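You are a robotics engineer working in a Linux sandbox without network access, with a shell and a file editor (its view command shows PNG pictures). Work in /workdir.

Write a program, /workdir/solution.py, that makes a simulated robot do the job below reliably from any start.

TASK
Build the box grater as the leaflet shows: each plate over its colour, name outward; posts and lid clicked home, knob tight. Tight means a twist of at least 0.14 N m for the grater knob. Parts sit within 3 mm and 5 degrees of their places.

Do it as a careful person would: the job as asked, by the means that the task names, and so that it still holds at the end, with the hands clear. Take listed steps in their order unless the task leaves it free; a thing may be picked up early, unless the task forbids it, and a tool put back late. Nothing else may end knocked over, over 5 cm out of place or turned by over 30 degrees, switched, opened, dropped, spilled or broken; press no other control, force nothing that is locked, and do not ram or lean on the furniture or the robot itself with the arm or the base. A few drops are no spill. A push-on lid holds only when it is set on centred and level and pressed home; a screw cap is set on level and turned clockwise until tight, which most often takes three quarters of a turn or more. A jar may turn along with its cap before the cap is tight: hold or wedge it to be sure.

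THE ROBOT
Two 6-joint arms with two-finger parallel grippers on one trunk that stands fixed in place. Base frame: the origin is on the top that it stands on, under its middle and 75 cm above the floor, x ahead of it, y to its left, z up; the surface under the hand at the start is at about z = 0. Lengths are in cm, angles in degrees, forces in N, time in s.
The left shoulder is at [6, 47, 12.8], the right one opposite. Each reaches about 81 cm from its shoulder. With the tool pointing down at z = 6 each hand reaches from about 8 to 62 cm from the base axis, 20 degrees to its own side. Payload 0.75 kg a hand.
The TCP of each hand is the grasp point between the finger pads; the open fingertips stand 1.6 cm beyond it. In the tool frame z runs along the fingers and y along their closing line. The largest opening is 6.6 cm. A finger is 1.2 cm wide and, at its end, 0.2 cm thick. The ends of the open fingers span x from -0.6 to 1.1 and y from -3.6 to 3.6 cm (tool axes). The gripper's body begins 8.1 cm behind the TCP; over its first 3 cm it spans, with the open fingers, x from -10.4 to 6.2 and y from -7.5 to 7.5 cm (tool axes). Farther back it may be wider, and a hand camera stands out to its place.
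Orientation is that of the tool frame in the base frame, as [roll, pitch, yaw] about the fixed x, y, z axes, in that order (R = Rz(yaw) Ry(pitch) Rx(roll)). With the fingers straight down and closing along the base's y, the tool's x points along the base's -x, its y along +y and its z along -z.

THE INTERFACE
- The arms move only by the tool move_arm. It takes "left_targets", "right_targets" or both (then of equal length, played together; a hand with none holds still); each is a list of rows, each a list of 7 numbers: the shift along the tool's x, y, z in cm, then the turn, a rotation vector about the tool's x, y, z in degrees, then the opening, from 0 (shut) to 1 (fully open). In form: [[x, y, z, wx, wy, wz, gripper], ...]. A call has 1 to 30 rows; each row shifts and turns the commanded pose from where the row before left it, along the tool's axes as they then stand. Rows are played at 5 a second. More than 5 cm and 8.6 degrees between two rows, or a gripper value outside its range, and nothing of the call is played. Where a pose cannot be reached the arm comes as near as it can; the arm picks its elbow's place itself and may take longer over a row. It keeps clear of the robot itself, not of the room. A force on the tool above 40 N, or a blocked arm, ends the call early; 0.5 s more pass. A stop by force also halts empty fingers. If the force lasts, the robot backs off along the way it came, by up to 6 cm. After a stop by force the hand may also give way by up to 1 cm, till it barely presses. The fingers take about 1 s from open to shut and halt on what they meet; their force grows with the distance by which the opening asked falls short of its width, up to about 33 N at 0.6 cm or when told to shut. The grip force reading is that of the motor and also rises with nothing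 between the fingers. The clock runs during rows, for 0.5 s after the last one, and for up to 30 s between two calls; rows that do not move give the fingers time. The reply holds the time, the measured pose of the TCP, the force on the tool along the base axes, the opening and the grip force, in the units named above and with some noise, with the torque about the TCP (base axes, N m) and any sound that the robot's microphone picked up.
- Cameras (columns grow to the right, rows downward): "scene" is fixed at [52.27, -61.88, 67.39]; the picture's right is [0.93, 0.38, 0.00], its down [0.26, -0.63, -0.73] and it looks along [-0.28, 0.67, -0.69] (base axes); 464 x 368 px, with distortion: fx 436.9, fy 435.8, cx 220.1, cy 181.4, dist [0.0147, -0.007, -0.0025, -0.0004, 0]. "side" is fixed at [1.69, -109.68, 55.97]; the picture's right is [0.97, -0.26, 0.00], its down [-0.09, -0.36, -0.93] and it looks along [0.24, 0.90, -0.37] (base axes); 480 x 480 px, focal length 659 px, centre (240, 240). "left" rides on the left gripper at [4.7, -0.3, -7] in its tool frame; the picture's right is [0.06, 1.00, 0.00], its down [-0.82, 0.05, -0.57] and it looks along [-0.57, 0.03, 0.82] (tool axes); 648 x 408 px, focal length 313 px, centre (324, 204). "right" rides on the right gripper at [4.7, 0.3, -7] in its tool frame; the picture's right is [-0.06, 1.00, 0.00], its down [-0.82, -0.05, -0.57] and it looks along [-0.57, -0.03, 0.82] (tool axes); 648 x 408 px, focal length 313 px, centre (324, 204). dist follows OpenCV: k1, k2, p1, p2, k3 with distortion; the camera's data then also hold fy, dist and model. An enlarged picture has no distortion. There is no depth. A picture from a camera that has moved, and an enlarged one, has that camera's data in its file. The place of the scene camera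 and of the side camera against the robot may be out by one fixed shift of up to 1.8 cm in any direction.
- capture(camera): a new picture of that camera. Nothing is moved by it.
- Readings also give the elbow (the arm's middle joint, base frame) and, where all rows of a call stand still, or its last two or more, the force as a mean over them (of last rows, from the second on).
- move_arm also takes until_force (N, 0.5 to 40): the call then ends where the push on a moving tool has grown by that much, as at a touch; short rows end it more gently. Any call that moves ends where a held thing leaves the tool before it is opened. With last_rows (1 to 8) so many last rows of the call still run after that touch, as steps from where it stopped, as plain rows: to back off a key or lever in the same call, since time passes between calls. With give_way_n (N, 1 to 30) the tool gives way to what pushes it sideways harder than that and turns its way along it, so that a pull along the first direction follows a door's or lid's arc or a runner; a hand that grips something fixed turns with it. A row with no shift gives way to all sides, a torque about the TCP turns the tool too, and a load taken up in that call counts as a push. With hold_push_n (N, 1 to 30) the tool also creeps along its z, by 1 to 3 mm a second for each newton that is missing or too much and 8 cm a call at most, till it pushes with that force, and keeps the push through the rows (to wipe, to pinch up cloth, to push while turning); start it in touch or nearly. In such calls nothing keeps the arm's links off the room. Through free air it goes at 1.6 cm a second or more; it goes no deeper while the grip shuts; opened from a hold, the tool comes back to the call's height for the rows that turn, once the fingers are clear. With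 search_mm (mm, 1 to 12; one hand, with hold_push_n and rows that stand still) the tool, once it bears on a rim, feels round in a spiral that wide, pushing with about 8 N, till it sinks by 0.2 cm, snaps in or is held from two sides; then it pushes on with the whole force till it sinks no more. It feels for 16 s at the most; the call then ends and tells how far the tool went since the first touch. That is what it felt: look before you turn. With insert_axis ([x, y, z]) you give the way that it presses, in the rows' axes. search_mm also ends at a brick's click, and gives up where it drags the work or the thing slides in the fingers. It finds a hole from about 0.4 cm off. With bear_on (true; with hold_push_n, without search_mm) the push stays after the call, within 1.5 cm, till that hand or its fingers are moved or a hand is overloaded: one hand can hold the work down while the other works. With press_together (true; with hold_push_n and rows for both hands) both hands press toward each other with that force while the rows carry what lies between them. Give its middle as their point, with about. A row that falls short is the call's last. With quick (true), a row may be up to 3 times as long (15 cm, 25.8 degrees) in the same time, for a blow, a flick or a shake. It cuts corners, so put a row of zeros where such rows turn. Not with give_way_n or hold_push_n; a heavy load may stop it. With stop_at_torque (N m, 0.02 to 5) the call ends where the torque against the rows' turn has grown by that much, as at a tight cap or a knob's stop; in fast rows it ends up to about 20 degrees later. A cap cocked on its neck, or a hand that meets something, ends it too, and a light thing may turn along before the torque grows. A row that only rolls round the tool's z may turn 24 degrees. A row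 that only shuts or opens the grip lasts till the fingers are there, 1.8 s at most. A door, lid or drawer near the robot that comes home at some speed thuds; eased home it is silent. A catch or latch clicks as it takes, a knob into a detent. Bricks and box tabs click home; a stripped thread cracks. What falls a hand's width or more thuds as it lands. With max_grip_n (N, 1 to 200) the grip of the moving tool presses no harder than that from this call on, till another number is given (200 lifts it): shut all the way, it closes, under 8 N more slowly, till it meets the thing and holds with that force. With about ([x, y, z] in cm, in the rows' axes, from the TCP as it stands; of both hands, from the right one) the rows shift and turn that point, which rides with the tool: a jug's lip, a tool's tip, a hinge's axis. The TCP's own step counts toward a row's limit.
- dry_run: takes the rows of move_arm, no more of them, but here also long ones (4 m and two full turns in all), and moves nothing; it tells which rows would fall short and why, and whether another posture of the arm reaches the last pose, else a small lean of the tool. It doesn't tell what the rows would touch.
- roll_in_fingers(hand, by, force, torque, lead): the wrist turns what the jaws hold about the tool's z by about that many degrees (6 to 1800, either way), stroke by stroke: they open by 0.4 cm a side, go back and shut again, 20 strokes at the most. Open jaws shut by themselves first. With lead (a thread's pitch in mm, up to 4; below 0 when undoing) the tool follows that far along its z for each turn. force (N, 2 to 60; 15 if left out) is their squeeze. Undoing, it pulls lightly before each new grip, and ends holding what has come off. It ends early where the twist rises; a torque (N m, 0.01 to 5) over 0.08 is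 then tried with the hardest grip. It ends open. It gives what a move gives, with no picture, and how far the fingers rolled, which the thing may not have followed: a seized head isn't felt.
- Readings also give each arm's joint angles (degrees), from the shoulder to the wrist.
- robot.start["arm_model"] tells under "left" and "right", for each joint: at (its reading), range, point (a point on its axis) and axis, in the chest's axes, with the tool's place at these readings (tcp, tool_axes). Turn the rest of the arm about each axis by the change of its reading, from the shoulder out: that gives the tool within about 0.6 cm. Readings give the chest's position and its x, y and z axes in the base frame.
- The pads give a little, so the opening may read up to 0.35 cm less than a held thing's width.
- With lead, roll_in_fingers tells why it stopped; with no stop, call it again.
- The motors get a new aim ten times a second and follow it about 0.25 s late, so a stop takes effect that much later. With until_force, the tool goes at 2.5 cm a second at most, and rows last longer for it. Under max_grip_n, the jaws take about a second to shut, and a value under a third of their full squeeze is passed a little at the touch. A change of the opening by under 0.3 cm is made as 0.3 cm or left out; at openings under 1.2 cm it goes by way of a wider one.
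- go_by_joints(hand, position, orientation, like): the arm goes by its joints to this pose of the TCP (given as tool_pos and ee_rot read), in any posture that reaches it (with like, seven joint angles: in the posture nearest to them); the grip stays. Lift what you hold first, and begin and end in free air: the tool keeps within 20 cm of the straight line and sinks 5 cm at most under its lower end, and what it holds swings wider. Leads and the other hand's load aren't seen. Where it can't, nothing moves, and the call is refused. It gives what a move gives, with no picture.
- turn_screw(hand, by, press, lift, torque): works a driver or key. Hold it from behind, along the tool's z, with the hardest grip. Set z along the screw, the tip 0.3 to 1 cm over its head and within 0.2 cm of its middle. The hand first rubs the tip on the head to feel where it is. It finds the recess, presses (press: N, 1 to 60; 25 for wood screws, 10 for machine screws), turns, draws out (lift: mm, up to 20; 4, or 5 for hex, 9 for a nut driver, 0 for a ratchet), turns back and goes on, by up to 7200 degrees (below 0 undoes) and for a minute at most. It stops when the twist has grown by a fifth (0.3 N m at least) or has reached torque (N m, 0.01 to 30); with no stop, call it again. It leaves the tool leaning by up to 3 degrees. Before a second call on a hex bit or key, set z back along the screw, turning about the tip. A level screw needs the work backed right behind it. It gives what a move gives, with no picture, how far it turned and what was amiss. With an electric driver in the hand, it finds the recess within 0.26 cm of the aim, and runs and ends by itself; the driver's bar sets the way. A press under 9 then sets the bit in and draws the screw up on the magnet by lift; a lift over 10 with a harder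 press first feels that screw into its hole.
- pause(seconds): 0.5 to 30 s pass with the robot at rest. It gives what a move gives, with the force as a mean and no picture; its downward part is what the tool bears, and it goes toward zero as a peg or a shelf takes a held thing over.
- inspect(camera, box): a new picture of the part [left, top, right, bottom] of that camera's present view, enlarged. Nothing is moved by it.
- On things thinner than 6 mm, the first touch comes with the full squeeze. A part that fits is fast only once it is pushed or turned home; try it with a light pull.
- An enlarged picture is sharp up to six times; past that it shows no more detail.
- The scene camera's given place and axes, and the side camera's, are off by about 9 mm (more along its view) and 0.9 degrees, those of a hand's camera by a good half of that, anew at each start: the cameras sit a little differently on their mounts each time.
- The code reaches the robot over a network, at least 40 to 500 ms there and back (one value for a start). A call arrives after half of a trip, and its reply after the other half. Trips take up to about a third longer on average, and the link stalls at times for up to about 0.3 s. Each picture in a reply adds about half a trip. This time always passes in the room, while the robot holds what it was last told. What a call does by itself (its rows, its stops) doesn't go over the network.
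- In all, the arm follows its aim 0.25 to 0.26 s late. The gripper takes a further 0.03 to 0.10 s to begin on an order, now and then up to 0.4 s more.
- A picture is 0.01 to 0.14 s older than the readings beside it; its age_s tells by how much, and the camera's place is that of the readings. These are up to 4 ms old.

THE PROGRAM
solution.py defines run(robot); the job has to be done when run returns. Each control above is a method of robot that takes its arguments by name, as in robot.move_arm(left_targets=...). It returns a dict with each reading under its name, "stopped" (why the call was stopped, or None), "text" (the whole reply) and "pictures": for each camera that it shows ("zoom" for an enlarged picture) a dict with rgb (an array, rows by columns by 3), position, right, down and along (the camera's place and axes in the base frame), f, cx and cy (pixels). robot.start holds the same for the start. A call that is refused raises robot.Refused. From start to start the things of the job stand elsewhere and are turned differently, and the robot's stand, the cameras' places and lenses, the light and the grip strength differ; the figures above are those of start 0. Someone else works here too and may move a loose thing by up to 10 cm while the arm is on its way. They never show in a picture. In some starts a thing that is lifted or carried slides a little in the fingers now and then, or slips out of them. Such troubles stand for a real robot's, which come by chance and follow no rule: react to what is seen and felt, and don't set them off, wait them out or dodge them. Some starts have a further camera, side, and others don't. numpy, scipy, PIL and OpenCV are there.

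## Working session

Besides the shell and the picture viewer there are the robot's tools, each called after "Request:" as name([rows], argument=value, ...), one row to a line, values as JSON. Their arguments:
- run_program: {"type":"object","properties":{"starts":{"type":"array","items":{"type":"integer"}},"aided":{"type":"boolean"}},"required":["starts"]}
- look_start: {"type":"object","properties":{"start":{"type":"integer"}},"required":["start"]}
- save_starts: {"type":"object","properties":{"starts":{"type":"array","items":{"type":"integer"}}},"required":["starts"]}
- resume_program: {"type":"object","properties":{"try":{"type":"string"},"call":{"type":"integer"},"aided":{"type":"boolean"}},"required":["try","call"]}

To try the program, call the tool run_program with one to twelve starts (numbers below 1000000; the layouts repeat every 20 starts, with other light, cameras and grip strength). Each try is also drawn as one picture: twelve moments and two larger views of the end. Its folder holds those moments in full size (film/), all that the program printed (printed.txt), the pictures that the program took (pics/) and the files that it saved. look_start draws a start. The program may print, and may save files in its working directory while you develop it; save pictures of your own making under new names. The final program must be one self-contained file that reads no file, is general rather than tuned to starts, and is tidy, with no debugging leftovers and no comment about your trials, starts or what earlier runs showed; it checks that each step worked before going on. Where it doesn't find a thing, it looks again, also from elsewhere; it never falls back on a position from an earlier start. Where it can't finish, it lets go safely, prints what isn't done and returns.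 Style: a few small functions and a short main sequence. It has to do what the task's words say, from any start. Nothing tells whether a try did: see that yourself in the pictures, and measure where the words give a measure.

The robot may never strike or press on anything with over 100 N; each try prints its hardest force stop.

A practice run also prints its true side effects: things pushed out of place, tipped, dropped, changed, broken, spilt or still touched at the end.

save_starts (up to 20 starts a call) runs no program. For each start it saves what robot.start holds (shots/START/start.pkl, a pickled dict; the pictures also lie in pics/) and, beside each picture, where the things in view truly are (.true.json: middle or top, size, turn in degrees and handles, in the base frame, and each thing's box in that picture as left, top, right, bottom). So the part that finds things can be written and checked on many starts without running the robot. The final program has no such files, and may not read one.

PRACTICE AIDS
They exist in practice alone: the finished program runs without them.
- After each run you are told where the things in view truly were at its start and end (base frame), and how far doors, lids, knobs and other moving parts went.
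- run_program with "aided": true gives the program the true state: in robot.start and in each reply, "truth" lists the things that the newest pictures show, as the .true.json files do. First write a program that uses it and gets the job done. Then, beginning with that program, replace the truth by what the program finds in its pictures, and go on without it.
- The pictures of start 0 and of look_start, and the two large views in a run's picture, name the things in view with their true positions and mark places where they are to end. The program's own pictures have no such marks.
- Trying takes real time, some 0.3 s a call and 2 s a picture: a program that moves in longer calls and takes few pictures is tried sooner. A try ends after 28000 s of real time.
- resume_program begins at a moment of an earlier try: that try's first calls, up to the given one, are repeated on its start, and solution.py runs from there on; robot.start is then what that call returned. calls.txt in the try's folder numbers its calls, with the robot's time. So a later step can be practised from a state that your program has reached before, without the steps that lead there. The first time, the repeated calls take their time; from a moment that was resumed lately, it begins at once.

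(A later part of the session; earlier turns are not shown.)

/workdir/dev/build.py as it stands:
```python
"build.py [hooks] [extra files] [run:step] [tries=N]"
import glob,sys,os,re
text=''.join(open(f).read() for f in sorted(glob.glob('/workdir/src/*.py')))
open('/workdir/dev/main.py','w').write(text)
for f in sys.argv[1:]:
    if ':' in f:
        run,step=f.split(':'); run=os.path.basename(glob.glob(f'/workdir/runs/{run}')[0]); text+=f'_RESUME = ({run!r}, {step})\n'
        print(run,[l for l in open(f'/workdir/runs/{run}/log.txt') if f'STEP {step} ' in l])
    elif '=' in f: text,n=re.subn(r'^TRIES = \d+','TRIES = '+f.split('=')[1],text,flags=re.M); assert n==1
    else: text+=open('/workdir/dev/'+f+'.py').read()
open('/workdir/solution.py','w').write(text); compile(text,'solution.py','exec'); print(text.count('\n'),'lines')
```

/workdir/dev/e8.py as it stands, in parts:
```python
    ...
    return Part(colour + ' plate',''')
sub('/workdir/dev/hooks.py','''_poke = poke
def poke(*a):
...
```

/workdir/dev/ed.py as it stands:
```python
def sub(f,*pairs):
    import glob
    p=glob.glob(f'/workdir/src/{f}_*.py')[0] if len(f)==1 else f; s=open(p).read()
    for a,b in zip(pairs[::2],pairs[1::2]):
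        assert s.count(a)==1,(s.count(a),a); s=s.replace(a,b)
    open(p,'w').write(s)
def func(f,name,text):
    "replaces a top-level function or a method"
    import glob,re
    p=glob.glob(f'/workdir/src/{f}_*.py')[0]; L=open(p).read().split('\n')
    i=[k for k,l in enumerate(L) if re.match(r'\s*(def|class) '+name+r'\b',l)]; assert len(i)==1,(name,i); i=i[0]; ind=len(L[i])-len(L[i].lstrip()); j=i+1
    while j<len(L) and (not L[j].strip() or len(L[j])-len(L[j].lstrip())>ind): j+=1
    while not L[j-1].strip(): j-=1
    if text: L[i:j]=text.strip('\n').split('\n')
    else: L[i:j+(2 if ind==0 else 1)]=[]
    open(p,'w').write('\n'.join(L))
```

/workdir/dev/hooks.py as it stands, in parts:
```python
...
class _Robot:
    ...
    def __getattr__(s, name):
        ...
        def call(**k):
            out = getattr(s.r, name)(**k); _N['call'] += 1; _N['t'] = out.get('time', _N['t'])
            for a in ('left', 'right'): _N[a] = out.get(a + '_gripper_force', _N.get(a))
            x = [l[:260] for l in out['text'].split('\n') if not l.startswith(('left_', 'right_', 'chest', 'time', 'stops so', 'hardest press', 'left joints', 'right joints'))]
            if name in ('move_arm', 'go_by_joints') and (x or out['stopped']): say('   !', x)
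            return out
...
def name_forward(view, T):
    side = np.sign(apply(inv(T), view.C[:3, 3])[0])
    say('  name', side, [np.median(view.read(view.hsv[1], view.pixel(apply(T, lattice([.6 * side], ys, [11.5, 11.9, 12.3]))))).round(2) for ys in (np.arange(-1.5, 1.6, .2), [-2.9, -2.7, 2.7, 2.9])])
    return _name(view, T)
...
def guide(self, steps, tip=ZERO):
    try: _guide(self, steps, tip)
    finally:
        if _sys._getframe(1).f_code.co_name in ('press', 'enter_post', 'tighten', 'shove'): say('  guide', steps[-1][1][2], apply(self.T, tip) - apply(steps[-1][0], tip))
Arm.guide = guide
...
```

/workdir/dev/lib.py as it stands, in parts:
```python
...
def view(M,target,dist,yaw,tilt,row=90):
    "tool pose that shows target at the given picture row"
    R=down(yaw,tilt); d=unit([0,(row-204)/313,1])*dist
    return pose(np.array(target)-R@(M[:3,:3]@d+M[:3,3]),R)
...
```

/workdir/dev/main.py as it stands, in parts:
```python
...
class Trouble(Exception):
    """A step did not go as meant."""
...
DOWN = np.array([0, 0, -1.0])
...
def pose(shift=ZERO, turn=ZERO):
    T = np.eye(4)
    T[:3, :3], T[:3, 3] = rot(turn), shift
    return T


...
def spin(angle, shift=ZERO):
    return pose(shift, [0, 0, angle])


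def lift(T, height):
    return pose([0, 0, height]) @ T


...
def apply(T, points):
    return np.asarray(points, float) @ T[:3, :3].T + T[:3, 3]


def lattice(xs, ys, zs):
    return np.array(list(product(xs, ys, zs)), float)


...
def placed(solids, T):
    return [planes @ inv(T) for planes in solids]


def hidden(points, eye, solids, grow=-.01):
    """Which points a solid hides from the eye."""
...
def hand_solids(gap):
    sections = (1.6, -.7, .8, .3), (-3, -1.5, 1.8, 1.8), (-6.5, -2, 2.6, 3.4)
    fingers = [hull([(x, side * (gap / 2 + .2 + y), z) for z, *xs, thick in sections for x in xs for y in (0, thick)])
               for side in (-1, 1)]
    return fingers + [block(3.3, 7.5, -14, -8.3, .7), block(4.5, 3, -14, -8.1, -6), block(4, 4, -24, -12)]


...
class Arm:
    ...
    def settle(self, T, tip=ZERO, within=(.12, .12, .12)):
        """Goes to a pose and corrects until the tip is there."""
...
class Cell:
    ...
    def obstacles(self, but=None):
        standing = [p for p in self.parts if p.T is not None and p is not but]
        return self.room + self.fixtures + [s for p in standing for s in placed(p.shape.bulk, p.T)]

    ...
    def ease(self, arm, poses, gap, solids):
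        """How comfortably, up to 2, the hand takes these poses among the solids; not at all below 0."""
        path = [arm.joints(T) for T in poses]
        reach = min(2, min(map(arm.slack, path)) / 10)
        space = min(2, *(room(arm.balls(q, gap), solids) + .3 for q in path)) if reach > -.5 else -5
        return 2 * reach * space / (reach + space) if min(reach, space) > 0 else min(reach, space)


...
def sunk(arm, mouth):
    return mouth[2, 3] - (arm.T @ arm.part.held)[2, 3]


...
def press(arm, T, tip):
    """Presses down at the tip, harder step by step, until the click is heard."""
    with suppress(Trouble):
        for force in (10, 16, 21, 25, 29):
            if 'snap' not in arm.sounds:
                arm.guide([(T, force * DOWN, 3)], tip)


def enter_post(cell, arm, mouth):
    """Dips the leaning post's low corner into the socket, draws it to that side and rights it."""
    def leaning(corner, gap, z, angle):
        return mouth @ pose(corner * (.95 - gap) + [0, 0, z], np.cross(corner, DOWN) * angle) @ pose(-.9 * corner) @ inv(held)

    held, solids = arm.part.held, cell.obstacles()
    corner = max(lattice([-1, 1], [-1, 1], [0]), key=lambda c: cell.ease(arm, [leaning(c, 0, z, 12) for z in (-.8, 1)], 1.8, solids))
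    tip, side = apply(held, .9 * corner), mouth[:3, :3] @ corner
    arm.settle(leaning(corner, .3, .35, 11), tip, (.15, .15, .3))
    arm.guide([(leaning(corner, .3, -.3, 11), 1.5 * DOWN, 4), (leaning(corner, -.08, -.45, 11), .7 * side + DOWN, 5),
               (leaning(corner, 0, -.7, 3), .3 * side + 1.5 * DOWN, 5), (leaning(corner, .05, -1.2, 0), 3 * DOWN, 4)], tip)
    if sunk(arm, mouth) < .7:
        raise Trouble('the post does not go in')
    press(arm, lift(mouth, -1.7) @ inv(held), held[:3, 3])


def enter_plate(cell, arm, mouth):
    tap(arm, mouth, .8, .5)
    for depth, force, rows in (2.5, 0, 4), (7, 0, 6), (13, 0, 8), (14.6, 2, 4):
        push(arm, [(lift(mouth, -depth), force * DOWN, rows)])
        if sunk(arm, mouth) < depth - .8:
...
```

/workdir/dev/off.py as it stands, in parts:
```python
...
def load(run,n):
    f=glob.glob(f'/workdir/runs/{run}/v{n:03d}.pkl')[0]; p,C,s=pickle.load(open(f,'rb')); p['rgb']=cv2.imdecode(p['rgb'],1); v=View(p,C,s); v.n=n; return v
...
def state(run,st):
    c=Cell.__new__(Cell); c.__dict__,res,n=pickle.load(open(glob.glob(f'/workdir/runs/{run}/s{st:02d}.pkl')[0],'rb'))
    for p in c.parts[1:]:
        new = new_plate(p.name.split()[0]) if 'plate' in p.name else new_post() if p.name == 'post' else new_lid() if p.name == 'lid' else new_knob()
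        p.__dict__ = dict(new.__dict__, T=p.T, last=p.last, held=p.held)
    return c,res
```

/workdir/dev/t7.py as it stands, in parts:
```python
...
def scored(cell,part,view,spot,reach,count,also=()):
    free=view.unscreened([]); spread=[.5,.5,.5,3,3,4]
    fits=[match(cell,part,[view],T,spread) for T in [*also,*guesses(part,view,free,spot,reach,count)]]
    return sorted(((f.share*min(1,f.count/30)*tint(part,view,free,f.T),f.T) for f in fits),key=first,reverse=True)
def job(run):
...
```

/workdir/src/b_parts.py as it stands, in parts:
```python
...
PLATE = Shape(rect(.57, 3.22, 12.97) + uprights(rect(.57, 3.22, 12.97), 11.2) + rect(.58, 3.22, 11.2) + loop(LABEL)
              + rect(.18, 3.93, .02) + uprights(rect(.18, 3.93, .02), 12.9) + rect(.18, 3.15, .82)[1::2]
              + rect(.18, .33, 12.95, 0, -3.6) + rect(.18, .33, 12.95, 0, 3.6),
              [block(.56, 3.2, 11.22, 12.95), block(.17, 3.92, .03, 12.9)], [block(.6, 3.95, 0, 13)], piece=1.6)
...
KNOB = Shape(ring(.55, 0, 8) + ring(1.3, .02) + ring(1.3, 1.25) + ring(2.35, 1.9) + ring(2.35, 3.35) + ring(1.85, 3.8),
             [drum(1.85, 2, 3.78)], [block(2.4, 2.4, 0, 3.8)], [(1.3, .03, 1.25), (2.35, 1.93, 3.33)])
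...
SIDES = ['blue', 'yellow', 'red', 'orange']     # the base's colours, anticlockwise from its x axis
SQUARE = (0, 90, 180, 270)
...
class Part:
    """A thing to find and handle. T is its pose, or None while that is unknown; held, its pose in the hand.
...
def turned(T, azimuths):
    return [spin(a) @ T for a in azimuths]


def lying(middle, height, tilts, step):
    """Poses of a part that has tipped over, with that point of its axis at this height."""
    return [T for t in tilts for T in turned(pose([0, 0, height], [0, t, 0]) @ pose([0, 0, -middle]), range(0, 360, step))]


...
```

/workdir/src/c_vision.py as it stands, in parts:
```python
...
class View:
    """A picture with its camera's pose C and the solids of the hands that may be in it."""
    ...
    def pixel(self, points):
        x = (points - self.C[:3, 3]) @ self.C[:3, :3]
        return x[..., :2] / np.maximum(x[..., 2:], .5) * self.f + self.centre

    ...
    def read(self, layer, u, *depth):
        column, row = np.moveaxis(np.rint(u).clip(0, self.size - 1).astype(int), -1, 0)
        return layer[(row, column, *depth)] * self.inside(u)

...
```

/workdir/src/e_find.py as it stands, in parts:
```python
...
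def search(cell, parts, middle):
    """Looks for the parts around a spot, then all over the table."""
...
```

```bash
cd /workdir; awk 'length>120{print FILENAME":"FNR": "$0}' src/*.py; grep -n "lambda t: t\[0\]" src/*.py; python3 -m pyflakes dev/main.py 2>/dev/null | head
```

```text
src/b_parts.py:101:     return [T for t in tilts for T in turned(pose([0, 0, height], [0, t, 0]) @ pose([0, 0, -middle]), range(0, 360, step))]
src/b_parts.py:126:     marks = [(lattice([-.3, .3], [-2.8, -1, 1, 2.8], [12.9]), colour), (lattice([0], [-3.5, 3.5], [5, 7, 9, 11]), colour)]
src/b_parts.py:129:     rims = grasps(.8, .4, (90, 270), [180]) + [g for z in (2, 6) for g in grasps(z, .4, [90], [90], y=3) + grasps(z, .4, [270], [90], y=-3)]
src/b_parts.py:131:                 turned(pose([0, 0, .8]), range(150, 211, 5)), lying(6.5, .8, [90], 6) + lying(6.5, 3.5, [90, 60, 30], 12),
src/b_parts.py:138:                 turned(pose([0, 0, .6]), range(0, 90, 4)), lying(0, 2, [15], 12) + lying(1.3, 2.6, [180, 155], 12), SQUARE,
src/b_parts.py:144:     return Part('knob', KNOB, [(lattice([-1.3, 0, 1.3], [-1.3, 0, 1.3], [2.6]), 'green')], lattice([0], [0], [1.5, 2.3]),
src/c_vision.py:68:         edges = edges[~hidden(points, eye, shape.solids) & ~hidden(apply(T, points), view.C[:3, 3], [*others, *view.screens])]
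src/c_vision.py:130:     return np.mean([view.read(view.colour(name) * free, view.pixel(apply(T, points))).mean() for points, name in part.marks])
src/c_vision.py:136:     label, beside = (np.median(view.read(view.hsv[1], view.pixel(apply(T, lattice([.6 * side], ys, [11.5, 11.9, 12.3])))))
src/d_arms.py:196:         return View(picture, self.T @ self.mount, [s for a in (self, self.mate) for s in placed(hand_solids(a.gap), a.T)])
src/f_job.py:91:     for point, azimuth, tilt, roll in product(lattice([30, 38], [-6, 6], [30]), (-30, 0, 30), (30, 60, 90), range(0, 360, 45)):
src/f_job.py:232:         return mouth @ pose(corner * (.95 - gap) + [0, 0, z], np.cross(corner, DOWN) * angle) @ pose(-.9 * corner) @ inv(held)
src/f_job.py:235:     corner = max(lattice([-1, 1], [-1, 1], [0]), key=lambda c: cell.ease(arm, [leaning(c, 0, z, 12) for z in (-.8, 1)], 1.8, solids))
src/f_job.py:239:                (leaning(corner, 0, -.7, 3), .3 * side + 1.5 * DOWN, 5), (leaning(corner, .05, -1.2, 0), 3 * DOWN, 4)], tip)
src/f_job.py:385: PLATE_SEATS = {colour: spin(90 * SIDES.index(colour)) @ pose([4.5, 0, 3]) for colour in ('blue', 'orange', 'yellow', 'red')}
src/f_job.py:405:     grasp = max(base.grasps, key=lambda g: cell.ease(arm, [B @ g.T for B in (base.T, lift(base.T, 5), goal)], 6, solids))
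src/f_job.py:74:    seen = max(trials, key=lambda t: t[0])[1]
```

```bash
cd /workdir/dev; python3 - <<'E'
from ed import *
sub('b','''    return [T for t in tilts for T in turned(pose([0, 0, height], [0, t, 0]) @ pose([0, 0, -middle]), range(0, 360, step))]
''','''    tipped = [pose([0, 0, height], [0, tilt, 0]) @ pose([0, 0, -middle]) for tilt in tilts]
    return [P for T in tipped for P in turned(T, range(0, 360, step))]
''','''    marks = [(lattice([-.3, .3], [-2.8, -1, 1, 2.8], [12.9]), colour), (lattice([0], [-3.5, 3.5], [5, 7, 9, 11]), colour)]
''','''    top, flanks = lattice([-.3, .3], [-2.8, -1, 1, 2.8], [12.9]), lattice([0], [-3.5, 3.5], [5, 7, 9, 11])
''','''    rims = grasps(.8, .4, (90, 270), [180]) + [g for z in (2, 6) for g in grasps(z, .4, [90], [90], y=3) + grasps(z, .4, [270], [90], y=-3)]
    return Part(colour + ' plate', PLATE, marks, lattice([0], [-2.8, 0, 2.8], [1, 3.7, 6.5, 9.2, 12]),
                turned(pose([0, 0, .8]), range(150, 211, 5)), lying(6.5, .8, [90], 6) + lying(6.5, 3.5, [90, 60, 30], 12),
                grasps=grasps(12, 1.2, (270, 90), (10, 15, 20, 25, 30, 0)), spares=pinches + rims)
''','''    rims = [g for z in (2, 6) for a, y in ((90, 3), (270, -3)) for g in grasps(z, .4, [a], [90], y=y)]
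    return Part(colour + ' plate', PLATE, [(top, colour), (flanks, colour)],
                lattice([0], [-2.8, 0, 2.8], [1, 3.7, 6.5, 9.2, 12]), turned(pose([0, 0, .8]), range(150, 211, 5)),
                lying(6.5, .8, [90], 6) + lying(6.5, 3.5, [90, 60, 30], 12), [0],
                grasps(12, 1.2, (270, 90), (10, 15, 20, 25, 30, 0)), pinches + grasps(.8, .4, (90, 270), [180]) + rims)
''','''                turned(pose([0, 0, .6]), range(0, 90, 4)), lying(0, 2, [15], 12) + lying(1.3, 2.6, [180, 155], 12), SQUARE,
                grasps(3.05,''','''                turned(pose([0, 0, .6]), range(0, 90, 4)), lying(0, 2, [15], 12) + lying(1.3, 2.6, [180, 155], 12),
                SQUARE, grasps(3.05,''','''    return Part('knob', KNOB, [(lattice([-1.3, 0, 1.3], [-1.3, 0, 1.3], [2.6]), 'green')], lattice([0], [0], [1.5, 2.3]),
''','''    spots = [-1.3, 0, 1.3]
    return Part('knob', KNOB, [(lattice(spots, spots, [2.6]), 'green')], lattice([0], [0], [1.5, 2.3]),
''')
sub('c','''        edges = edges[~hidden(points, eye, shape.solids) & ~hidden(apply(T, points), view.C[:3, 3], [*others, *view.screens])]
''','''        screened = hidden(apply(T, points), view.C[:3, 3], [*others, *view.screens])
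        edges = edges[~screened & ~hidden(points, eye, shape.solids)]
''','''    return np.mean([view.read(view.colour(name) * free, view.pixel(apply(T, points))).mean() for points, name in part.marks])
''','''    return np.mean([view.read(view.colour(name) * free, view.pixel(apply(T, points))).mean()
                    for points, name in part.marks])
''','''    label, beside = (np.median(view.read(view.hsv[1], view.pixel(apply(T, lattice([.6 * side], ys, [11.5, 11.9, 12.3])))))
                     for ys in (np.arange(-1.5, 1.6, .2), [-2.9, -2.7, 2.7, 2.9]))
''','''    patches = [lattice([.6 * side], ys, [11.6, 12, 12.4]) for ys in (np.arange(-2, 2.1, .2), [-2.9, -2.7, 2.7, 2.9])]
    label, beside = (np.median(view.read(view.hsv[1], view.pixel(apply(T, patch)))) for patch in patches)
''')
sub('d','''        return View(picture, self.T @ self.mount, [s for a in (self, self.mate) for s in placed(hand_solids(a.gap), a.T)])
''','''        hands = [s for arm in (self, self.mate) for s in placed(hand_solids(arm.gap), arm.T)]
        return View(picture, self.T @ self.mount, hands)
''')
sub('f','''    for point, azimuth, tilt, roll in product(lattice([30, 38], [-6, 6], [30]), (-30, 0, 30), (30, 60, 90), range(0, 360, 45)):
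''','''    points = lattice([30, 38], [-6, 6], [30])
    for point, azimuth, tilt, roll in product(points, (-30, 0, 30), (30, 60, 90), range(0, 360, 45)):
''','key=lambda t: t[0]','key=first',
'''PLATE_SEATS = {colour: spin(90 * SIDES.index(colour)) @ pose([4.5, 0, 3]) for colour in ('blue', 'orange', 'yellow', 'red')}
''','''PLATE_SEATS = {colour: spin(90 * SIDES.index(colour)) @ pose([4.5, 0, 3])
               for colour in ('blue', 'orange', 'yellow', 'red')}
''','''    grasp = max(base.grasps, key=lambda g: cell.ease(arm, [B @ g.T for B in (base.T, lift(base.T, 5), goal)], 6, solids))
''','''    way = base.T, lift(base.T, 5), goal
    grasp = max(base.grasps, key=lambda g: cell.ease(arm, [B @ g.T for B in way], 6, solids))
''')
func('f','enter_post','''
def enter_post(cell, arm, mouth):
    """Dips the leaning post's low corner into the socket, draws it to that side and rights it."""
    def leaning(corner, gap, z, angle):
        at = mouth @ pose(corner * (.95 - gap) + [0, 0, z], np.cross(corner, DOWN) * angle)
        return at @ pose(-.9 * corner) @ inv(held)

    held, solids = arm.part.held, cell.obstacles()
    corner = max(lattice([-1, 1], [-1, 1], [0]),
                 key=lambda c: cell.ease(arm, [leaning(c, 0, z, 12) for z in (-.8, 1)], 1.8, solids))
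    tip, side = apply(held, .9 * corner), mouth[:3, :3] @ corner
    arm.settle(leaning(corner, .3, .35, 11), tip, (.15, .15, .3))
    arm.guide([(leaning(corner, .3, -.3, 11), 1.5 * DOWN, 4),
               (leaning(corner, -.08, -.45, 11), .7 * side + DOWN, 5),
               (leaning(corner, 0, -.7, 3), .3 * side + 1.5 * DOWN, 5),
               (leaning(corner, .05, -1.2, 0), 3 * DOWN, 4)], tip)
    if sunk(arm, mouth) < .7:
        raise Trouble('the post does not go in')
    press(arm, lift(mouth, -1.7) @ inv(held), held[:3, 3])
''')
sub('/workdir/dev/hooks.py',"[11.5, 11.9, 12.3]))))).round(2) for ys in (np.arange(-1.5, 1.6, .2)","[11.6, 12, 12.4]))))).round(2) for ys in (np.arange(-2, 2.1, .2)",
"'hardest press', ","'hardest press', 'head pan', ")
E
awk 'length>120{print FILENAME":"FNR": "$0}' ../src/*.py; python3 build.py hooks; python3 - <<'E'
from off import *
import re
R=[]
for f in sorted(glob.glob('/workdir/runs/05[05]_start*/s03.pkl')):
    run=f.split('/')[-2]; L=open(f'/workdir/runs/{run}/log.txt').read().split('\n'); c,res=state(run,3); P={p.name:p for p in c.parts}
    for k,l in enumerate(L):
        if 'STEP 3' in l: break
        if '  name ' not in l: continue
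        m=re.search(r'find ([a-z ]+) (\d+) ',L[k-1]); p=P[m.group(1)]; v=load(run,int(m.group(2))); T=p.T; side=np.sign(apply(inv(T), v.C[:3, 3])[0])
        a,b=(np.median(v.read(v.hsv[1], v.pixel(apply(T, lattice([.6 * side], ys, [11.6, 12, 12.4]))))) for ys in (np.arange(-2, 2.1, .2), [-2.9, -2.7, 2.7, 2.9])); R.append(a/b)
print(np.sort(R)[-8:])
E
```

```text
1487 lines
[0.45 0.46 0.46 0.46 0.47 0.47 0.47 1.05]
```

Request:
run_program(starts=[64,65,66,67,68,69,70,71,72,73,74,75])

```text
start 64: the program ran to its end; ended at 891 s after 421 calls; force stops 0; side effects: none; picture: runs/056_start64/film.png
truly, at the start (base frame, cm): grater base middle [31.8, -5.8, 1.5], turned -88.0 degrees; coarse grating plate middle [37.9, -26.2, 7.3], turned -93.0 degrees; medium grating plate middle [25.9, -25.6, 7.3], turned -93.0 degrees; fine grating plate middle [43.9, -26.4, 7.3], turned -93.0 degrees; zest grating plate middle [31.9, -25.9, 7.3], turned -93.0 degrees; grooved post middle [42.7, 22.3, 8.8], turned -89.0 degrees; grooved post middle [42.7, 17.3, 8.8], turned -89.0 degrees; grooved post middle [42.8, 12.3, 8.8], turned -89.0 degrees; grooved post middle [42.8, 7.3, 8.8], turned -89.0 degrees; grater lid middle [29.3, 10.6, 3.0], turned -89.0 degrees; grater knob middle [40.4, 34.8, 1.9], turned 104.0 degrees; grater frame board middle [34.3, 14.7, 1.4], turned -89.0 degrees; grater plate board middle [35.0, -30.0, 1.4], turned -93.0 degrees; grater leaflet middle [61.7, -10.6, 13.3], turned -92.0 degrees
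truly, at the end (base frame, cm): grater base middle [32.7, -5.8, 1.5], turned -72.0 degrees; coarse grating plate middle [28.4, -7.2, 9.5], turned -72.0 degrees; medium grating plate middle [34.1, -10.1, 9.5], turned 18.0 degrees; fine grating plate middle [36.9, -4.5, 9.5], turned 108.0 degrees; zest grating plate middle [31.3, -1.5, 9.5], turned -163.0 degrees; grooved post middle [29.7, -11.5, 9.4], turned -72.0 degrees; grooved post middle [38.3, -8.7, 9.4], turned -72.0 degrees; grooved post middle [27.0, -2.9, 9.4], turned -72.0 degrees; grooved post middle [35.6, -0.1, 9.4], turned -72.0 degrees; grater lid middle [32.7, -5.8, 18.8], turned 18.0 degrees; grater knob middle [32.7, -5.8, 21.7], turned 35.0 degrees; grater plate board middle [35.0, -30.0, 1.4], turned -93.0 degrees; grater frame board middle [34.3, 14.7, 1.4], turned -89.0 degrees; grater leaflet middle [61.7, -10.6, 13.3], turned -92.0 degrees; checked towel middle [64.1, 40.4, 1.9], its own corners [[60.2, 50.6, 0.1], [54.8, 41.1, 0.1], [71.9, 35.1, 1.0], [72.2, 38.5, 0.1]], 22% lying open
The grater is built.
[421 891s] END real 1374 cpu 73

start 65: the program ran to its end; ended at 782 s after 377 calls; force stops 0; side effects: none; picture: runs/056_start65/film.png
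truly, at the start (base frame, cm): grater base middle [31.0, -7.0, 1.5], turned -90.0 degrees; coarse grating plate middle [37.2, -24.6, 7.3], turned -90.0 degrees; medium grating plate middle [25.2, -24.6, 7.3], turned -90.0 degrees; fine grating plate middle [43.2, -24.6, 7.3], turned -90.0 degrees; zest grating plate middle [31.2, -24.6, 7.3], turned -90.0 degrees; grooved post middle [41.8, 21.6, 8.8], turned -88.0 degrees; grooved post middle [42.0, 16.6, 8.8], turned -88.0 degrees; grooved post middle [42.1, 11.6, 8.8], turned -88.0 degrees; grooved post middle [42.2, 6.6, 8.8], turned -88.0 degrees; grater lid middle [28.3, 19.4, 3.0], turned 126.0 degrees; grater knob middle [43.6, 34.0, 1.9], turned 34.0 degrees; grater frame board middle [33.5, 13.8, 1.4], turned -88.0 degrees; grater plate board middle [34.5, -28.6, 1.4], turned -90.0 degrees; grater leaflet middle [61.5, -1.4, 13.3], turned -90.0 degrees
truly, at the end (base frame, cm): grater base middle [30.8, -6.8, 1.5], turned -94.0 degrees; coarse grating plate middle [26.3, -6.5, 9.5], turned -94.0 degrees; medium grating plate middle [30.6, -11.4, 9.5], turned -4.0 degrees; fine grating plate middle [35.3, -7.2, 9.5], turned 86.0 degrees; zest grating plate middle [31.2, -2.3, 9.5], turned 176.0 degrees; grooved post middle [26.0, -11.0, 9.4], turned -93.0 degrees; grooved post middle [35.0, -11.6, 9.4], turned -94.0 degrees; grooved post middle [26.6, -2.0, 9.4], turned -94.0 degrees; grooved post middle [35.6, -2.7, 9.4], turned -94.0 degrees; grater lid middle [30.8, -6.8, 18.8], turned 176.0 degrees; grater knob middle [30.8, -6.8, 21.7], turned -90.0 degrees; grater plate board middle [34.5, -28.6, 1.4], turned -90.0 degrees; grater frame board middle [33.5, 13.9, 1.4], turned -88.0 degrees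; checked towel middle [64.1, 40.4, 1.9], its own corners [[60.2, 50.6, 0.1], [54.9, 41.1, 0.1], [71.9, 35.1, 1.0], [72.2, 38.5, 0.1]], 22% lying open
The grater is built.
[377 782s] END real 1224 cpu 64

start 66: the program ran to its end; ended at 889 s after 414 calls; force stops 0; side effects: none; picture: runs/056_start66/film.png
truly, at the start (base frame, cm): grater base middle [33.4, -6.2, 1.5], turned -89.0 degrees; coarse grating plate middle [37.2, -24.6, 7.3], turned -90.0 degrees; medium grating plate middle [25.2, -24.6, 7.3], turned -90.0 degrees; fine grating plate middle [43.2, -24.6, 7.3], turned -90.0 degrees; zest grating plate middle [31.2, -24.6, 7.3], turned -90.0 degrees; grooved post middle [43.5, 22.5, 8.8], turned -90.0 degrees; grooved post middle [43.6, 17.5, 8.8], turned -90.0 degrees; grooved post middle [43.6, 12.5, 8.8], turned -90.0 degrees; grooved post middle [43.6, 7.5, 8.8], turned -90.0 degrees; grater lid middle [30.1, 10.9, 3.0], turned -90.0 degrees; grater knob middle [37.6, 26.2, 2.7], turned -7.0 degrees; grater frame board middle [35.1, 14.9, 1.4], turned -90.0 degrees; grater plate board middle [34.5, -28.6, 1.4], turned -90.0 degrees; grater leaflet middle [63.1, -3.8, 13.3], turned -90.0 degrees
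truly, at the end (base frame, cm): grater base middle [31.2, -7.6, 1.5], turned -93.0 degrees; coarse grating plate middle [26.7, -7.4, 9.5], turned -92.0 degrees; medium grating plate middle [31.0, -12.1, 9.5], turned -3.0 degrees; fine grating plate middle [35.6, -7.8, 9.5], turned 88.0 degrees; zest grating plate middle [31.4, -3.1, 9.5], turned 178.0 degrees; grooved post middle [26.5, -11.9, 9.4], turned -93.0 degrees; grooved post middle [35.5, -12.3, 9.4], turned -93.0 degrees; grooved post middle [26.9, -2.9, 9.4], turned -93.0 degrees; grooved post middle [35.9, -3.3, 9.4], turned -93.0 degrees; grater lid middle [31.2, -7.6, 18.8], turned -2.0 degrees; grater knob middle [31.2, -7.6, 21.7], turned -128.0 degrees; grater plate board middle [34.5, -28.6, 1.4], turned -90.0 degrees; grater frame board middle [35.1, 14.9, 1.4], turned -90.0 degrees; checked towel middle [64.1, 40.4, 1.9], its own corners [[60.2, 50.6, 0.1], [54.9, 41.1, 0.1], [71.9, 35.1, 1.0], [72.2, 38.5, 0.1]], 22% lying open
The grater is built.
[414 889s] END real 1437 cpu 67

start 67: the program ran to its end; ended at 892 s after 414 calls; force stops 0; side effects: none; picture: runs/056_start67/film.png
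truly, at the start (base frame, cm): grater base middle [31.0, -7.0, 1.5], turned -90.0 degrees; coarse grating plate middle [37.3, -25.6, 7.3], turned -89.0 degrees; medium grating plate middle [25.3, -25.8, 7.3], turned -89.0 degrees; fine grating plate middle [43.3, -25.4, 7.3], turned -89.0 degrees; zest grating plate middle [31.3, -25.7, 7.3], turned -89.0 degrees; grooved post middle [43.0, 22.1, 8.8], turned -90.0 degrees; grooved post middle [43.0, 17.1, 8.8], turned -90.0 degrees; grooved post middle [43.0, 12.1, 8.8], turned -90.0 degrees; grooved post middle [43.0, 7.1, 8.8], turned -90.0 degrees; grater lid middle [29.5, 10.6, 3.0], turned -90.0 degrees; grater knob middle [26.5, 30.7, 1.9], turned -87.0 degrees; grater plate board middle [34.7, -29.6, 1.4], turned -89.0 degrees; grater frame board middle [34.5, 14.6, 1.4], turned -90.0 degrees; grater leaflet middle [62.2, -16.9, 13.3], turned -87.0 degrees
truly, at the end (base frame, cm): grater base middle [31.2, -7.0, 1.5], turned -89.0 degrees; coarse grating plate middle [26.7, -7.1, 9.5], turned -89.0 degrees; medium grating plate middle [31.3, -11.4, 9.5], turned 1.0 degrees; fine grating plate middle [35.7, -6.9, 9.5], turned 91.0 degrees; zest grating plate middle [31.1, -2.4, 9.5], turned -179.0 degrees; grooved post middle [26.7, -11.5, 9.4], turned -89.0 degrees; grooved post middle [35.7, -11.4, 9.4], turned -89.0 degrees; grooved post middle [26.6, -2.5, 9.4], turned -89.0 degrees; grooved post middle [35.6, -2.4, 9.4], turned -89.0 degrees; grater lid middle [31.2, -7.0, 18.8], turned 1.0 degrees; grater knob middle [31.2, -7.0, 21.7], turned -27.0 degrees; grater plate board middle [34.7, -29.6, 1.4], turned -89.0 degrees; grater frame board middle [34.5, 14.6, 1.4], turned -90.0 degrees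; grater leaflet middle [62.2, -16.9, 13.3], turned -87.0 degrees; checked towel middle [64.1, 40.4, 1.9], its own corners [[60.2, 50.6, 0.1], [54.9, 41.1, 0.1], [71.9, 35.1, 1.0], [72.2, 38.5, 0.1]], 22% lying open
[194 442s] TROUBLE install orange plate Trouble('the orange plate is not over its place')
The grater is built.
[414 892s] END real 1342 cpu 66

start 68: the program ran to its end; ended at 865 s after 395 calls; force stops 0; side effects: none; picture: runs/056_start68/film.png
truly, at the start (base frame, cm): grater base middle [31.0, -12.0, 1.5], turned -90.0 degrees; coarse grating plate middle [39.1, -31.0, 7.3], turned -90.0 degrees; medium grating plate middle [27.1, -30.9, 7.3], turned -90.0 degrees; fine grating plate middle [45.1, -31.0, 7.3], turned -90.0 degrees; zest grating plate middle [33.1, -31.0, 7.3], turned -90.0 degrees; grooved post middle [41.9, 16.2, 8.8], turned -91.0 degrees; grooved post middle [41.8, 11.2, 8.8], turned -91.0 degrees; grooved post middle [41.7, 6.2, 8.8], turned -91.0 degrees; grooved post middle [41.6, 1.2, 8.8], turned -91.0 degrees; grater lid middle [25.8, 22.0, 2.8], turned -119.0 degrees; grater knob middle [44.4, 28.1, 1.9], turned -26.0 degrees; grater frame board middle [33.3, 8.8, 1.4], turned -91.0 degrees; grater plate board middle [36.4, -35.0, 1.4], turned -90.0 degrees; grater leaflet middle [62.0, -12.9, 13.3], turned -89.0 degrees
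truly, at the end (base frame, cm): grater base middle [30.6, -11.7, 1.5], turned -94.0 degrees; coarse grating plate middle [26.1, -11.4, 9.5], turned -94.0 degrees; medium grating plate middle [30.2, -16.2, 9.5], turned -4.0 degrees; fine grating plate middle [35.1, -12.0, 9.5], turned 86.0 degrees; zest grating plate middle [30.9, -7.2, 9.5], turned 176.0 degrees; grooved post middle [25.8, -15.9, 9.4], turned -94.0 degrees; grooved post middle [34.7, -16.5, 9.4], turned -94.0 degrees; grooved post middle [26.4, -6.9, 9.4], turned -94.0 degrees; grooved post middle [35.4, -7.6, 9.4], turned -94.0 degrees; grater lid middle [30.6, -11.7, 18.8], turned -94.0 degrees; grater knob middle [30.6, -11.7, 21.7], turned -165.0 degrees; grater plate board middle [36.4, -35.0, 1.4], turned -90.0 degrees; grater frame board middle [33.3, 8.8, 1.4], turned -91.0 degrees; grater leaflet middle [62.0, -12.9, 13.3], turned -89.0 degrees; checked towel middle [64.1, 35.4, 1.9], its own corners [[60.2, 45.6, 0.1], [54.9, 36.1, 0.1], [71.9, 30.1, 1.0], [72.2, 33.5, 0.1]], 22% lying open
The grater is built.
[395 865s] END real 1358 cpu 63

start 69: the program ran to its end; ended at 846 s after 402 calls; force stops 0; side effects: none; picture: runs/056_start69/film.png
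truly, at the start (base frame, cm): grater base middle [26.0, -12.0, 1.5], turned -90.0 degrees; coarse grating plate middle [32.2, -29.6, 7.3], turned -90.0 degrees; medium grating plate middle [20.2, -29.6, 7.3], turned -90.0 degrees; fine grating plate middle [38.2, -29.6, 7.3], turned -90.0 degrees; zest grating plate middle [26.2, -29.6, 7.3], turned -90.0 degrees; grooved post middle [36.6, 16.4, 8.8], turned -94.0 degrees; grooved post middle [36.3, 11.5, 8.8], turned -94.0 degrees; grooved post middle [36.0, 6.5, 8.8], turned -94.0 degrees; grooved post middle [35.6, 1.5, 8.8], turned -94.0 degrees; grater lid middle [16.4, 17.5, 2.8], turned -108.0 degrees; grater knob middle [27.8, 15.5, 2.7], turned -9.0 degrees; grater frame board middle [27.6, 9.5, 1.4], turned -94.0 degrees; grater plate board middle [29.5, -33.6, 1.4], turned -90.0 degrees; grater leaflet middle [56.6, -22.3, 13.3], turned -93.0 degrees; checked towel middle [59.1, 35.4, 1.9], its own corners [[55.2, 45.6, 0.1], [49.9, 36.1, 0.1], [66.9, 30.1, 1.0], [67.2, 33.5, 0.1]], 22% lying open
truly, at the end (base frame, cm): grater base middle [25.9, -11.9, 1.5], turned -92.0 degrees; coarse grating plate middle [21.4, -11.7, 9.5], turned -92.0 degrees; medium grating plate middle [25.7, -16.5, 9.5], turned -2.0 degrees; fine grating plate middle [30.3, -12.0, 9.5], turned 88.0 degrees; zest grating plate middle [26.0, -7.4, 9.5], turned 178.0 degrees; grooved post middle [21.2, -16.3, 9.4], turned -92.0 degrees; grooved post middle [30.2, -16.6, 9.4], turned -93.0 degrees; grooved post middle [21.5, -7.3, 9.4], turned -91.0 degrees; grooved post middle [30.5, -7.6, 9.4], turned -92.0 degrees; grater lid middle [25.9, -11.9, 18.8], turned -2.0 degrees; grater knob middle [25.9, -11.9, 21.7], turned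 84.0 degrees; grater plate board middle [29.5, -33.6, 1.4], turned -90.0 degrees; grater leaflet middle [56.6, -22.3, 13.3], turned -93.0 degrees; grater frame board middle [27.6, 9.5, 1.4], turned -94.0 degrees; checked towel middle [59.1, 35.4, 1.9], its own corners [[55.2, 45.6, 0.1], [49.9, 36.1, 0.1], [66.9, 30.1, 1.0], [67.2, 33.5, 0.1]], 22% lying open
[299 626s] TROUBLE install knob Trouble('the knob is not where it was')
The grater is built.
[402 846s] END real 1316 cpu 68

start 70: the program ran to its end; ended at 856 s after 391 calls; force stops 0; side effects: none; picture: runs/056_start70/film.png
truly, at the start (base frame, cm): grater base middle [26.0, -12.0, 1.5], turned -90.0 degrees; coarse grating plate middle [32.5, -30.5, 7.3], turned -87.0 degrees; medium grating plate middle [20.5, -31.1, 7.3], turned -87.0 degrees; fine grating plate middle [38.5, -30.2, 7.3], turned -87.0 degrees; zest grating plate middle [26.5, -30.8, 7.3], turned -87.0 degrees; grooved post middle [36.6, 17.5, 8.8], turned -86.0 degrees; grooved post middle [36.9, 12.5, 8.8], turned -86.0 degrees; grooved post middle [37.2, 7.5, 8.8], turned -86.0 degrees; grooved post middle [37.5, 2.5, 8.8], turned -86.0 degrees; grater lid middle [16.8, 21.2, 2.7], turned -33.0 degrees; grater knob middle [28.6, 16.9, 2.7], turned 44.0 degrees; grater frame board middle [28.6, 9.5, 1.4], turned -86.0 degrees; grater plate board middle [30.0, -34.6, 1.4], turned -87.0 degrees; grater leaflet middle [56.2, -10.6, 13.3], turned -92.0 degrees
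truly, at the end (base frame, cm): grater base middle [25.9, -11.9, 1.5], turned -93.0 degrees; coarse grating plate middle [21.4, -11.5, 9.5], turned -93.0 degrees; medium grating plate middle [25.7, -16.3, 9.5], turned -3.0 degrees; fine grating plate middle [30.4, -12.1, 9.5], turned 87.0 degrees; zest grating plate middle [26.2, -7.3, 9.5], turned 177.0 degrees; grooved post middle [21.1, -16.1, 9.4], turned -93.0 degrees; grooved post middle [30.1, -16.6, 9.4], turned -93.0 degrees; grooved post middle [21.7, -7.1, 9.4], turned -93.0 degrees; grooved post middle [30.6, -7.6, 9.4], turned -93.0 degrees; grater lid middle [25.9, -11.9, 18.8], turned 87.0 degrees; grater knob middle [25.9, -11.9, 21.7], turned 100.0 degrees; grater plate board middle [30.0, -34.6, 1.4], turned -87.0 degrees; grater leaflet middle [56.2, -10.6, 13.3], turned -92.0 degrees; grater frame board middle [28.6, 9.5, 1.4], turned -86.0 degrees; checked towel middle [59.1, 35.4, 1.9], its own corners [[55.2, 45.6, 0.1], [49.8, 36.1, 0.1], [66.9, 30.1, 1.0], [67.2, 33.5, 0.1]], 22% lying open
The grater is built.
[391 856s] END real 1363 cpu 62

start 71: the program ran to its end; ended at 872 s after 405 calls; force stops 0; side effects: none; picture: runs/056_start71/film.png
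truly, at the start (base frame, cm): grater base middle [31.0, -12.0, 1.5], turned -90.0 degrees; coarse grating plate middle [38.7, -30.4, 7.3], turned -93.0 degrees; medium grating plate middle [26.7, -29.8, 7.3], turned -93.0 degrees; fine grating plate middle [44.7, -30.7, 7.3], turned -93.0 degrees; zest grating plate middle [32.7, -30.1, 7.3], turned -93.0 degrees; grooved post middle [44.5, 16.5, 8.8], turned -89.0 degrees; grooved post middle [44.6, 11.5, 8.8], turned -89.0 degrees; grooved post middle [44.7, 6.5, 8.8], turned -89.0 degrees; grooved post middle [44.8, 1.5, 8.8], turned -89.0 degrees; grater lid middle [23.8, 12.8, 3.0], turned 66.0 degrees; grater knob middle [37.5, 15.7, 2.7], turned 137.0 degrees; grater frame board middle [36.1, 8.8, 1.4], turned -89.0 degrees; grater plate board middle [35.8, -34.2, 1.4], turned -93.0 degrees; grater leaflet middle [61.8, -14.1, 13.3], turned -93.0 degrees
truly, at the end (base frame, cm): grater base middle [31.0, -11.6, 1.5], turned -91.0 degrees; coarse grating plate middle [26.5, -11.6, 9.5], turned -91.0 degrees; medium grating plate middle [30.9, -16.1, 9.5], turned -1.0 degrees; fine grating plate middle [35.5, -11.7, 9.5], turned 89.0 degrees; zest grating plate middle [31.1, -7.2, 9.5], turned 179.0 degrees; grooved post middle [26.4, -16.0, 9.4], turned -91.0 degrees; grooved post middle [35.4, -16.2, 9.4], turned -91.0 degrees; grooved post middle [26.6, -7.0, 9.4], turned -91.0 degrees; grooved post middle [35.6, -7.2, 9.4], turned -91.0 degrees; grater lid middle [31.0, -11.6, 18.8], turned 89.0 degrees; grater knob middle [31.0, -11.6, 21.7], turned -168.0 degrees; grater plate board middle [35.8, -34.2, 1.4], turned -93.0 degrees; grater frame board middle [36.1, 8.8, 1.4], turned -89.0 degrees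; grater leaflet middle [61.8, -14.1, 13.3], turned -93.0 degrees; checked towel middle [64.1, 35.4, 1.9], its own corners [[60.2, 45.6, 0.1], [54.8, 36.1, 0.1], [71.9, 30.1, 1.0], [72.2, 33.5, 0.1]], 22% lying open
[217 489s] TROUBLE install yellow plate Trouble('the yellow plate is not over its place')
[313 679s] TROUBLE install knob Trouble('the knob does not go in')
The grater is built.
[405 872s] END real 1354 cpu 67

start 72: the program ran to its end; ended at 875 s after 409 calls; force stops 0; side effects: none; picture: runs/056_start72/film.png
truly, at the start (base frame, cm): grater base middle [33.3, -6.3, 1.5], turned -89.0 degrees; coarse grating plate middle [37.6, -25.6, 7.3], turned -89.0 degrees; medium grating plate middle [25.6, -25.8, 7.3], turned -89.0 degrees; fine grating plate middle [43.6, -25.5, 7.3], turned -89.0 degrees; zest grating plate middle [31.6, -25.7, 7.3], turned -89.0 degrees; grooved post middle [43.0, 22.1, 8.8], turned -90.0 degrees; grooved post middle [43.0, 17.1, 8.8], turned -90.0 degrees; grooved post middle [43.0, 12.1, 8.8], turned -90.0 degrees; grooved post middle [43.0, 7.1, 8.8], turned -90.0 degrees; grater lid middle [32.6, 11.7, 3.0], turned 170.0 degrees; grater knob middle [31.1, 25.8, 2.7], turned -151.0 degrees; grater frame board middle [34.5, 14.6, 1.4], turned -90.0 degrees; grater plate board middle [35.0, -29.6, 1.4], turned -89.0 degrees; grater leaflet middle [60.3, -1.5, 13.3], turned -92.0 degrees
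truly, at the end (base frame, cm): grater base middle [32.5, -7.2, 1.5], turned -94.0 degrees; coarse grating plate middle [28.0, -6.9, 9.5], turned -93.0 degrees; medium grating plate middle [32.3, -11.7, 9.5], turned -4.0 degrees; fine grating plate middle [37.0, -7.4, 9.5], turned 87.0 degrees; zest grating plate middle [32.8, -2.6, 9.5], turned 176.0 degrees; grooved post middle [27.7, -11.4, 9.4], turned -93.0 degrees; grooved post middle [36.7, -12.0, 9.4], turned -93.0 degrees; grooved post middle [28.3, -2.4, 9.4], turned -94.0 degrees; grooved post middle [37.3, -3.0, 9.4], turned -93.0 degrees; grater lid middle [32.5, -7.2, 18.8], turned 176.0 degrees; grater knob middle [32.5, -7.2, 21.7], turned -96.0 degrees; grater plate board middle [35.0, -29.6, 1.4], turned -89.0 degrees; grater frame board middle [34.5, 14.6, 1.4], turned -90.0 degrees; checked towel middle [64.1, 40.4, 1.9], its own corners [[60.2, 50.6, 0.1], [54.8, 41.1, 0.1], [71.9, 35.1, 1.0], [72.2, 38.5, 0.1]], 22% lying open
The grater is built.
[409 875s] END real 1351 cpu 72

start 73: the program ran to its end; ended at 1009 s after 423 calls; force stops 0; side effects: none; picture: runs/056_start73/film.png
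truly, at the start (base frame, cm): grater base middle [26.2, -0.8, 1.5], turned -91.0 degrees; coarse grating plate middle [33.6, -20.8, 7.3], turned -91.0 degrees; medium grating plate middle [21.6, -20.6, 7.3], turned -91.0 degrees; fine grating plate middle [39.6, -20.9, 7.3], turned -91.0 degrees; zest grating plate middle [27.6, -20.7, 7.3], turned -91.0 degrees; grooved post middle [38.0, 27.1, 8.8], turned -90.0 degrees; grooved post middle [38.0, 22.1, 8.8], turned -90.0 degrees; grooved post middle [38.0, 17.1, 8.8], turned -90.0 degrees; grooved post middle [38.0, 12.1, 8.8], turned -90.0 degrees; grater lid middle [24.5, 15.6, 3.0], turned -90.0 degrees; grater knob middle [30.6, 38.8, 1.9], turned 17.0 degrees; grater frame board middle [29.5, 19.6, 1.4], turned -90.0 degrees; grater plate board middle [30.8, -24.7, 1.4], turned -91.0 degrees; grater leaflet middle [55.8, 3.0, 13.3], turned -90.0 degrees; checked towel middle [59.1, 45.4, 1.9], its own corners [[55.2, 55.6, 0.1], [49.9, 46.1, 0.1], [66.9, 40.1, 1.0], [67.2, 43.5, 0.1]], 22% lying open
truly, at the end (base frame, cm): grater base middle [27.1, -3.3, 1.5], turned -71.0 degrees; coarse grating plate middle [22.9, -4.8, 9.5], turned -71.0 degrees; medium grating plate middle [28.5, -7.6, 9.5], turned 18.0 degrees; fine grating plate middle [31.3, -1.9, 9.5], turned 109.0 degrees; zest grating plate middle [25.7, 0.9, 9.5], turned -162.0 degrees; grooved post middle [24.2, -9.0, 9.4], turned -71.0 degrees; grooved post middle [32.8, -6.2, 9.4], turned -70.0 degrees; grooved post middle [21.4, -0.5, 9.4], turned -71.0 degrees; grooved post middle [29.9, 2.4, 9.4], turned -161.0 degrees; grater lid middle [27.1, -3.3, 18.8], turned 18.0 degrees; grater knob middle [27.1, -3.3, 21.7], turned 97.0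 degrees; grater plate board middle [30.8, -24.7, 1.4], turned -91.0 degrees; grater frame board middle [29.5, 19.6, 1.4], turned -90.0 degrees; checked towel middle [59.1, 45.4, 1.9], its own corners [[55.2, 55.6, 0.1], [49.9, 46.1, 0.1], [66.9, 40.1, 1.0], [67.2, 43.5, 0.1]], 22% lying open; grater leaflet middle [55.8, 3.0, 13.3], turned -90.0 degrees
The grater is built.
[423 1008s] END real 1558 cpu 69

start 74: the program ran to its end; ended at 836 s after 387 calls; force stops 0; side effects: none; picture: runs/056_start74/film.png
truly, at the start (base frame, cm): grater base middle [26.7, -11.5, 1.5], turned -86.0 degrees; coarse grating plate middle [33.5, -30.9, 7.3], turned -90.0 degrees; medium grating plate middle [21.5, -30.9, 7.3], turned -90.0 degrees; fine grating plate middle [39.5, -31.0, 7.3], turned -90.0 degrees; zest grating plate middle [27.5, -30.9, 7.3], turned -90.0 degrees; grooved post middle [39.0, 17.6, 8.8], turned -87.0 degrees; grooved post middle [39.2, 12.6, 8.8], turned -87.0 degrees; grooved post middle [39.5, 7.6, 8.8], turned -87.0 degrees; grooved post middle [39.7, 2.6, 8.8], turned -87.0 degrees; grater lid middle [21.4, 6.7, 3.0], turned -170.0 degrees; grater knob middle [30.1, 29.7, 1.9], turned -163.0 degrees; grater frame board middle [30.8, 9.6, 1.4], turned -87.0 degrees; grater plate board middle [30.8, -34.9, 1.4], turned -90.0 degrees; grater leaflet middle [57.0, -11.6, 13.3], turned -91.0 degrees; checked towel middle [59.1, 35.4, 1.9], its own corners [[55.2, 45.6, 0.1], [49.9, 36.1, 0.1], [66.9, 30.1, 1.0], [67.2, 33.5, 0.1]], 22% lying open
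truly, at the end (base frame, cm): grater base middle [26.7, -11.5, 1.5], turned -90.0 degrees; coarse grating plate middle [22.3, -11.5, 9.5], turned -90.0 degrees; medium grating plate middle [26.7, -16.0, 9.5], turned 0.0 degrees; fine grating plate middle [31.2, -11.6, 9.5], turned 90.0 degrees; zest grating plate middle [26.8, -7.0, 9.5], turned 180.0 degrees; grooved post middle [22.2, -16.0, 9.4], turned -90.0 degrees; grooved post middle [31.2, -16.1, 9.4], turned -90.0 degrees; grooved post middle [22.3, -7.0, 9.4], turned -90.0 degrees; grooved post middle [31.3, -7.1, 9.4], turned -91.0 degrees; grater lid middle [26.7, -11.5, 18.8], turned -90.0 degrees; grater knob middle [26.7, -11.5, 21.7], turned 29.0 degrees; grater plate board middle [30.8, -34.9, 1.4], turned -90.0 degrees; grater frame board middle [30.8, 9.7, 1.4], turned -87.0 degrees; grater leaflet middle [57.0, -11.6, 13.3], turned -91.0 degrees; checked towel middle [59.1, 35.4, 1.9], its own corners [[55.2, 45.6, 0.1], [49.9, 36.1, 0.1], [66.9, 30.1, 1.0], [67.2, 33.5, 0.1]], 22% lying open
The grater is built.
[387 836s] END real 1260 cpu 64

start 75: the program ran to its end; ended at 895 s after 414 calls; force stops 0; side effects: none; picture: runs/056_start75/film.png
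truly, at the start (base frame, cm): grater base middle [31.0, -7.0, 1.5], turned -90.0 degrees; coarse grating plate middle [38.3, -26.5, 7.3], turned -88.0 degrees; medium grating plate middle [26.3, -26.9, 7.3], turned -88.0 degrees; fine grating plate middle [44.3, -26.2, 7.3], turned -88.0 degrees; zest grating plate middle [32.3, -26.7, 7.3], turned -88.0 degrees; grooved post middle [43.0, 22.1, 8.8], turned -90.0 degrees; grooved post middle [43.0, 17.1, 8.8], turned -90.0 degrees; grooved post middle [43.0, 12.1, 8.8], turned -90.0 degrees; grooved post middle [43.0, 7.1, 8.8], turned -90.0 degrees; grater lid middle [29.5, 10.6, 3.0], turned -90.0 degrees; grater knob middle [28.1, 33.3, 1.9], turned 111.0 degrees; grater frame board middle [34.5, 14.6, 1.4], turned -90.0 degrees; grater plate board middle [35.7, -30.6, 1.4], turned -88.0 degrees; grater leaflet middle [62.0, -4.6, 13.3], turned -87.0 degrees
truly, at the end (base frame, cm): grater base middle [30.4, -6.3, 1.5], turned -95.0 degrees; coarse grating plate middle [25.9, -5.9, 9.5], turned -95.0 degrees; medium grating plate middle [30.0, -10.7, 9.5], turned -5.0 degrees; fine grating plate middle [34.8, -6.7, 9.5], turned 85.0 degrees; zest grating plate middle [30.8, -1.8, 9.5], turned 175.0 degrees; grooved post middle [25.5, -10.3, 9.4], turned -95.0 degrees; grooved post middle [34.5, -11.2, 9.4], turned -95.0 degrees; grooved post middle [26.3, -1.4, 9.4], turned -95.0 degrees; grooved post middle [35.3, -2.2, 9.4], turned -95.0 degrees; grater lid middle [30.4, -6.3, 18.8], turned -5.0 degrees; grater knob middle [30.4, -6.3, 21.7], turned 164.0 degrees; grater plate board middle [35.7, -30.6, 1.4], turned -88.0 degrees; grater frame board middle [34.5, 14.6, 1.4], turned -90.0 degrees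; checked towel middle [64.1, 40.4, 1.9], its own corners [[60.2, 50.6, 0.1], [54.9, 41.1, 0.1], [71.9, 35.1, 1.0], [72.2, 38.5, 0.1]], 22% lying open; grater leaflet middle [62.0, -4.6, 13.3], turned -87.0 degrees
[314 688s] TROUBLE install knob Trouble('the knob does not go in')
The grater is built.
[414 895s] END real 1400 cpu 67
```

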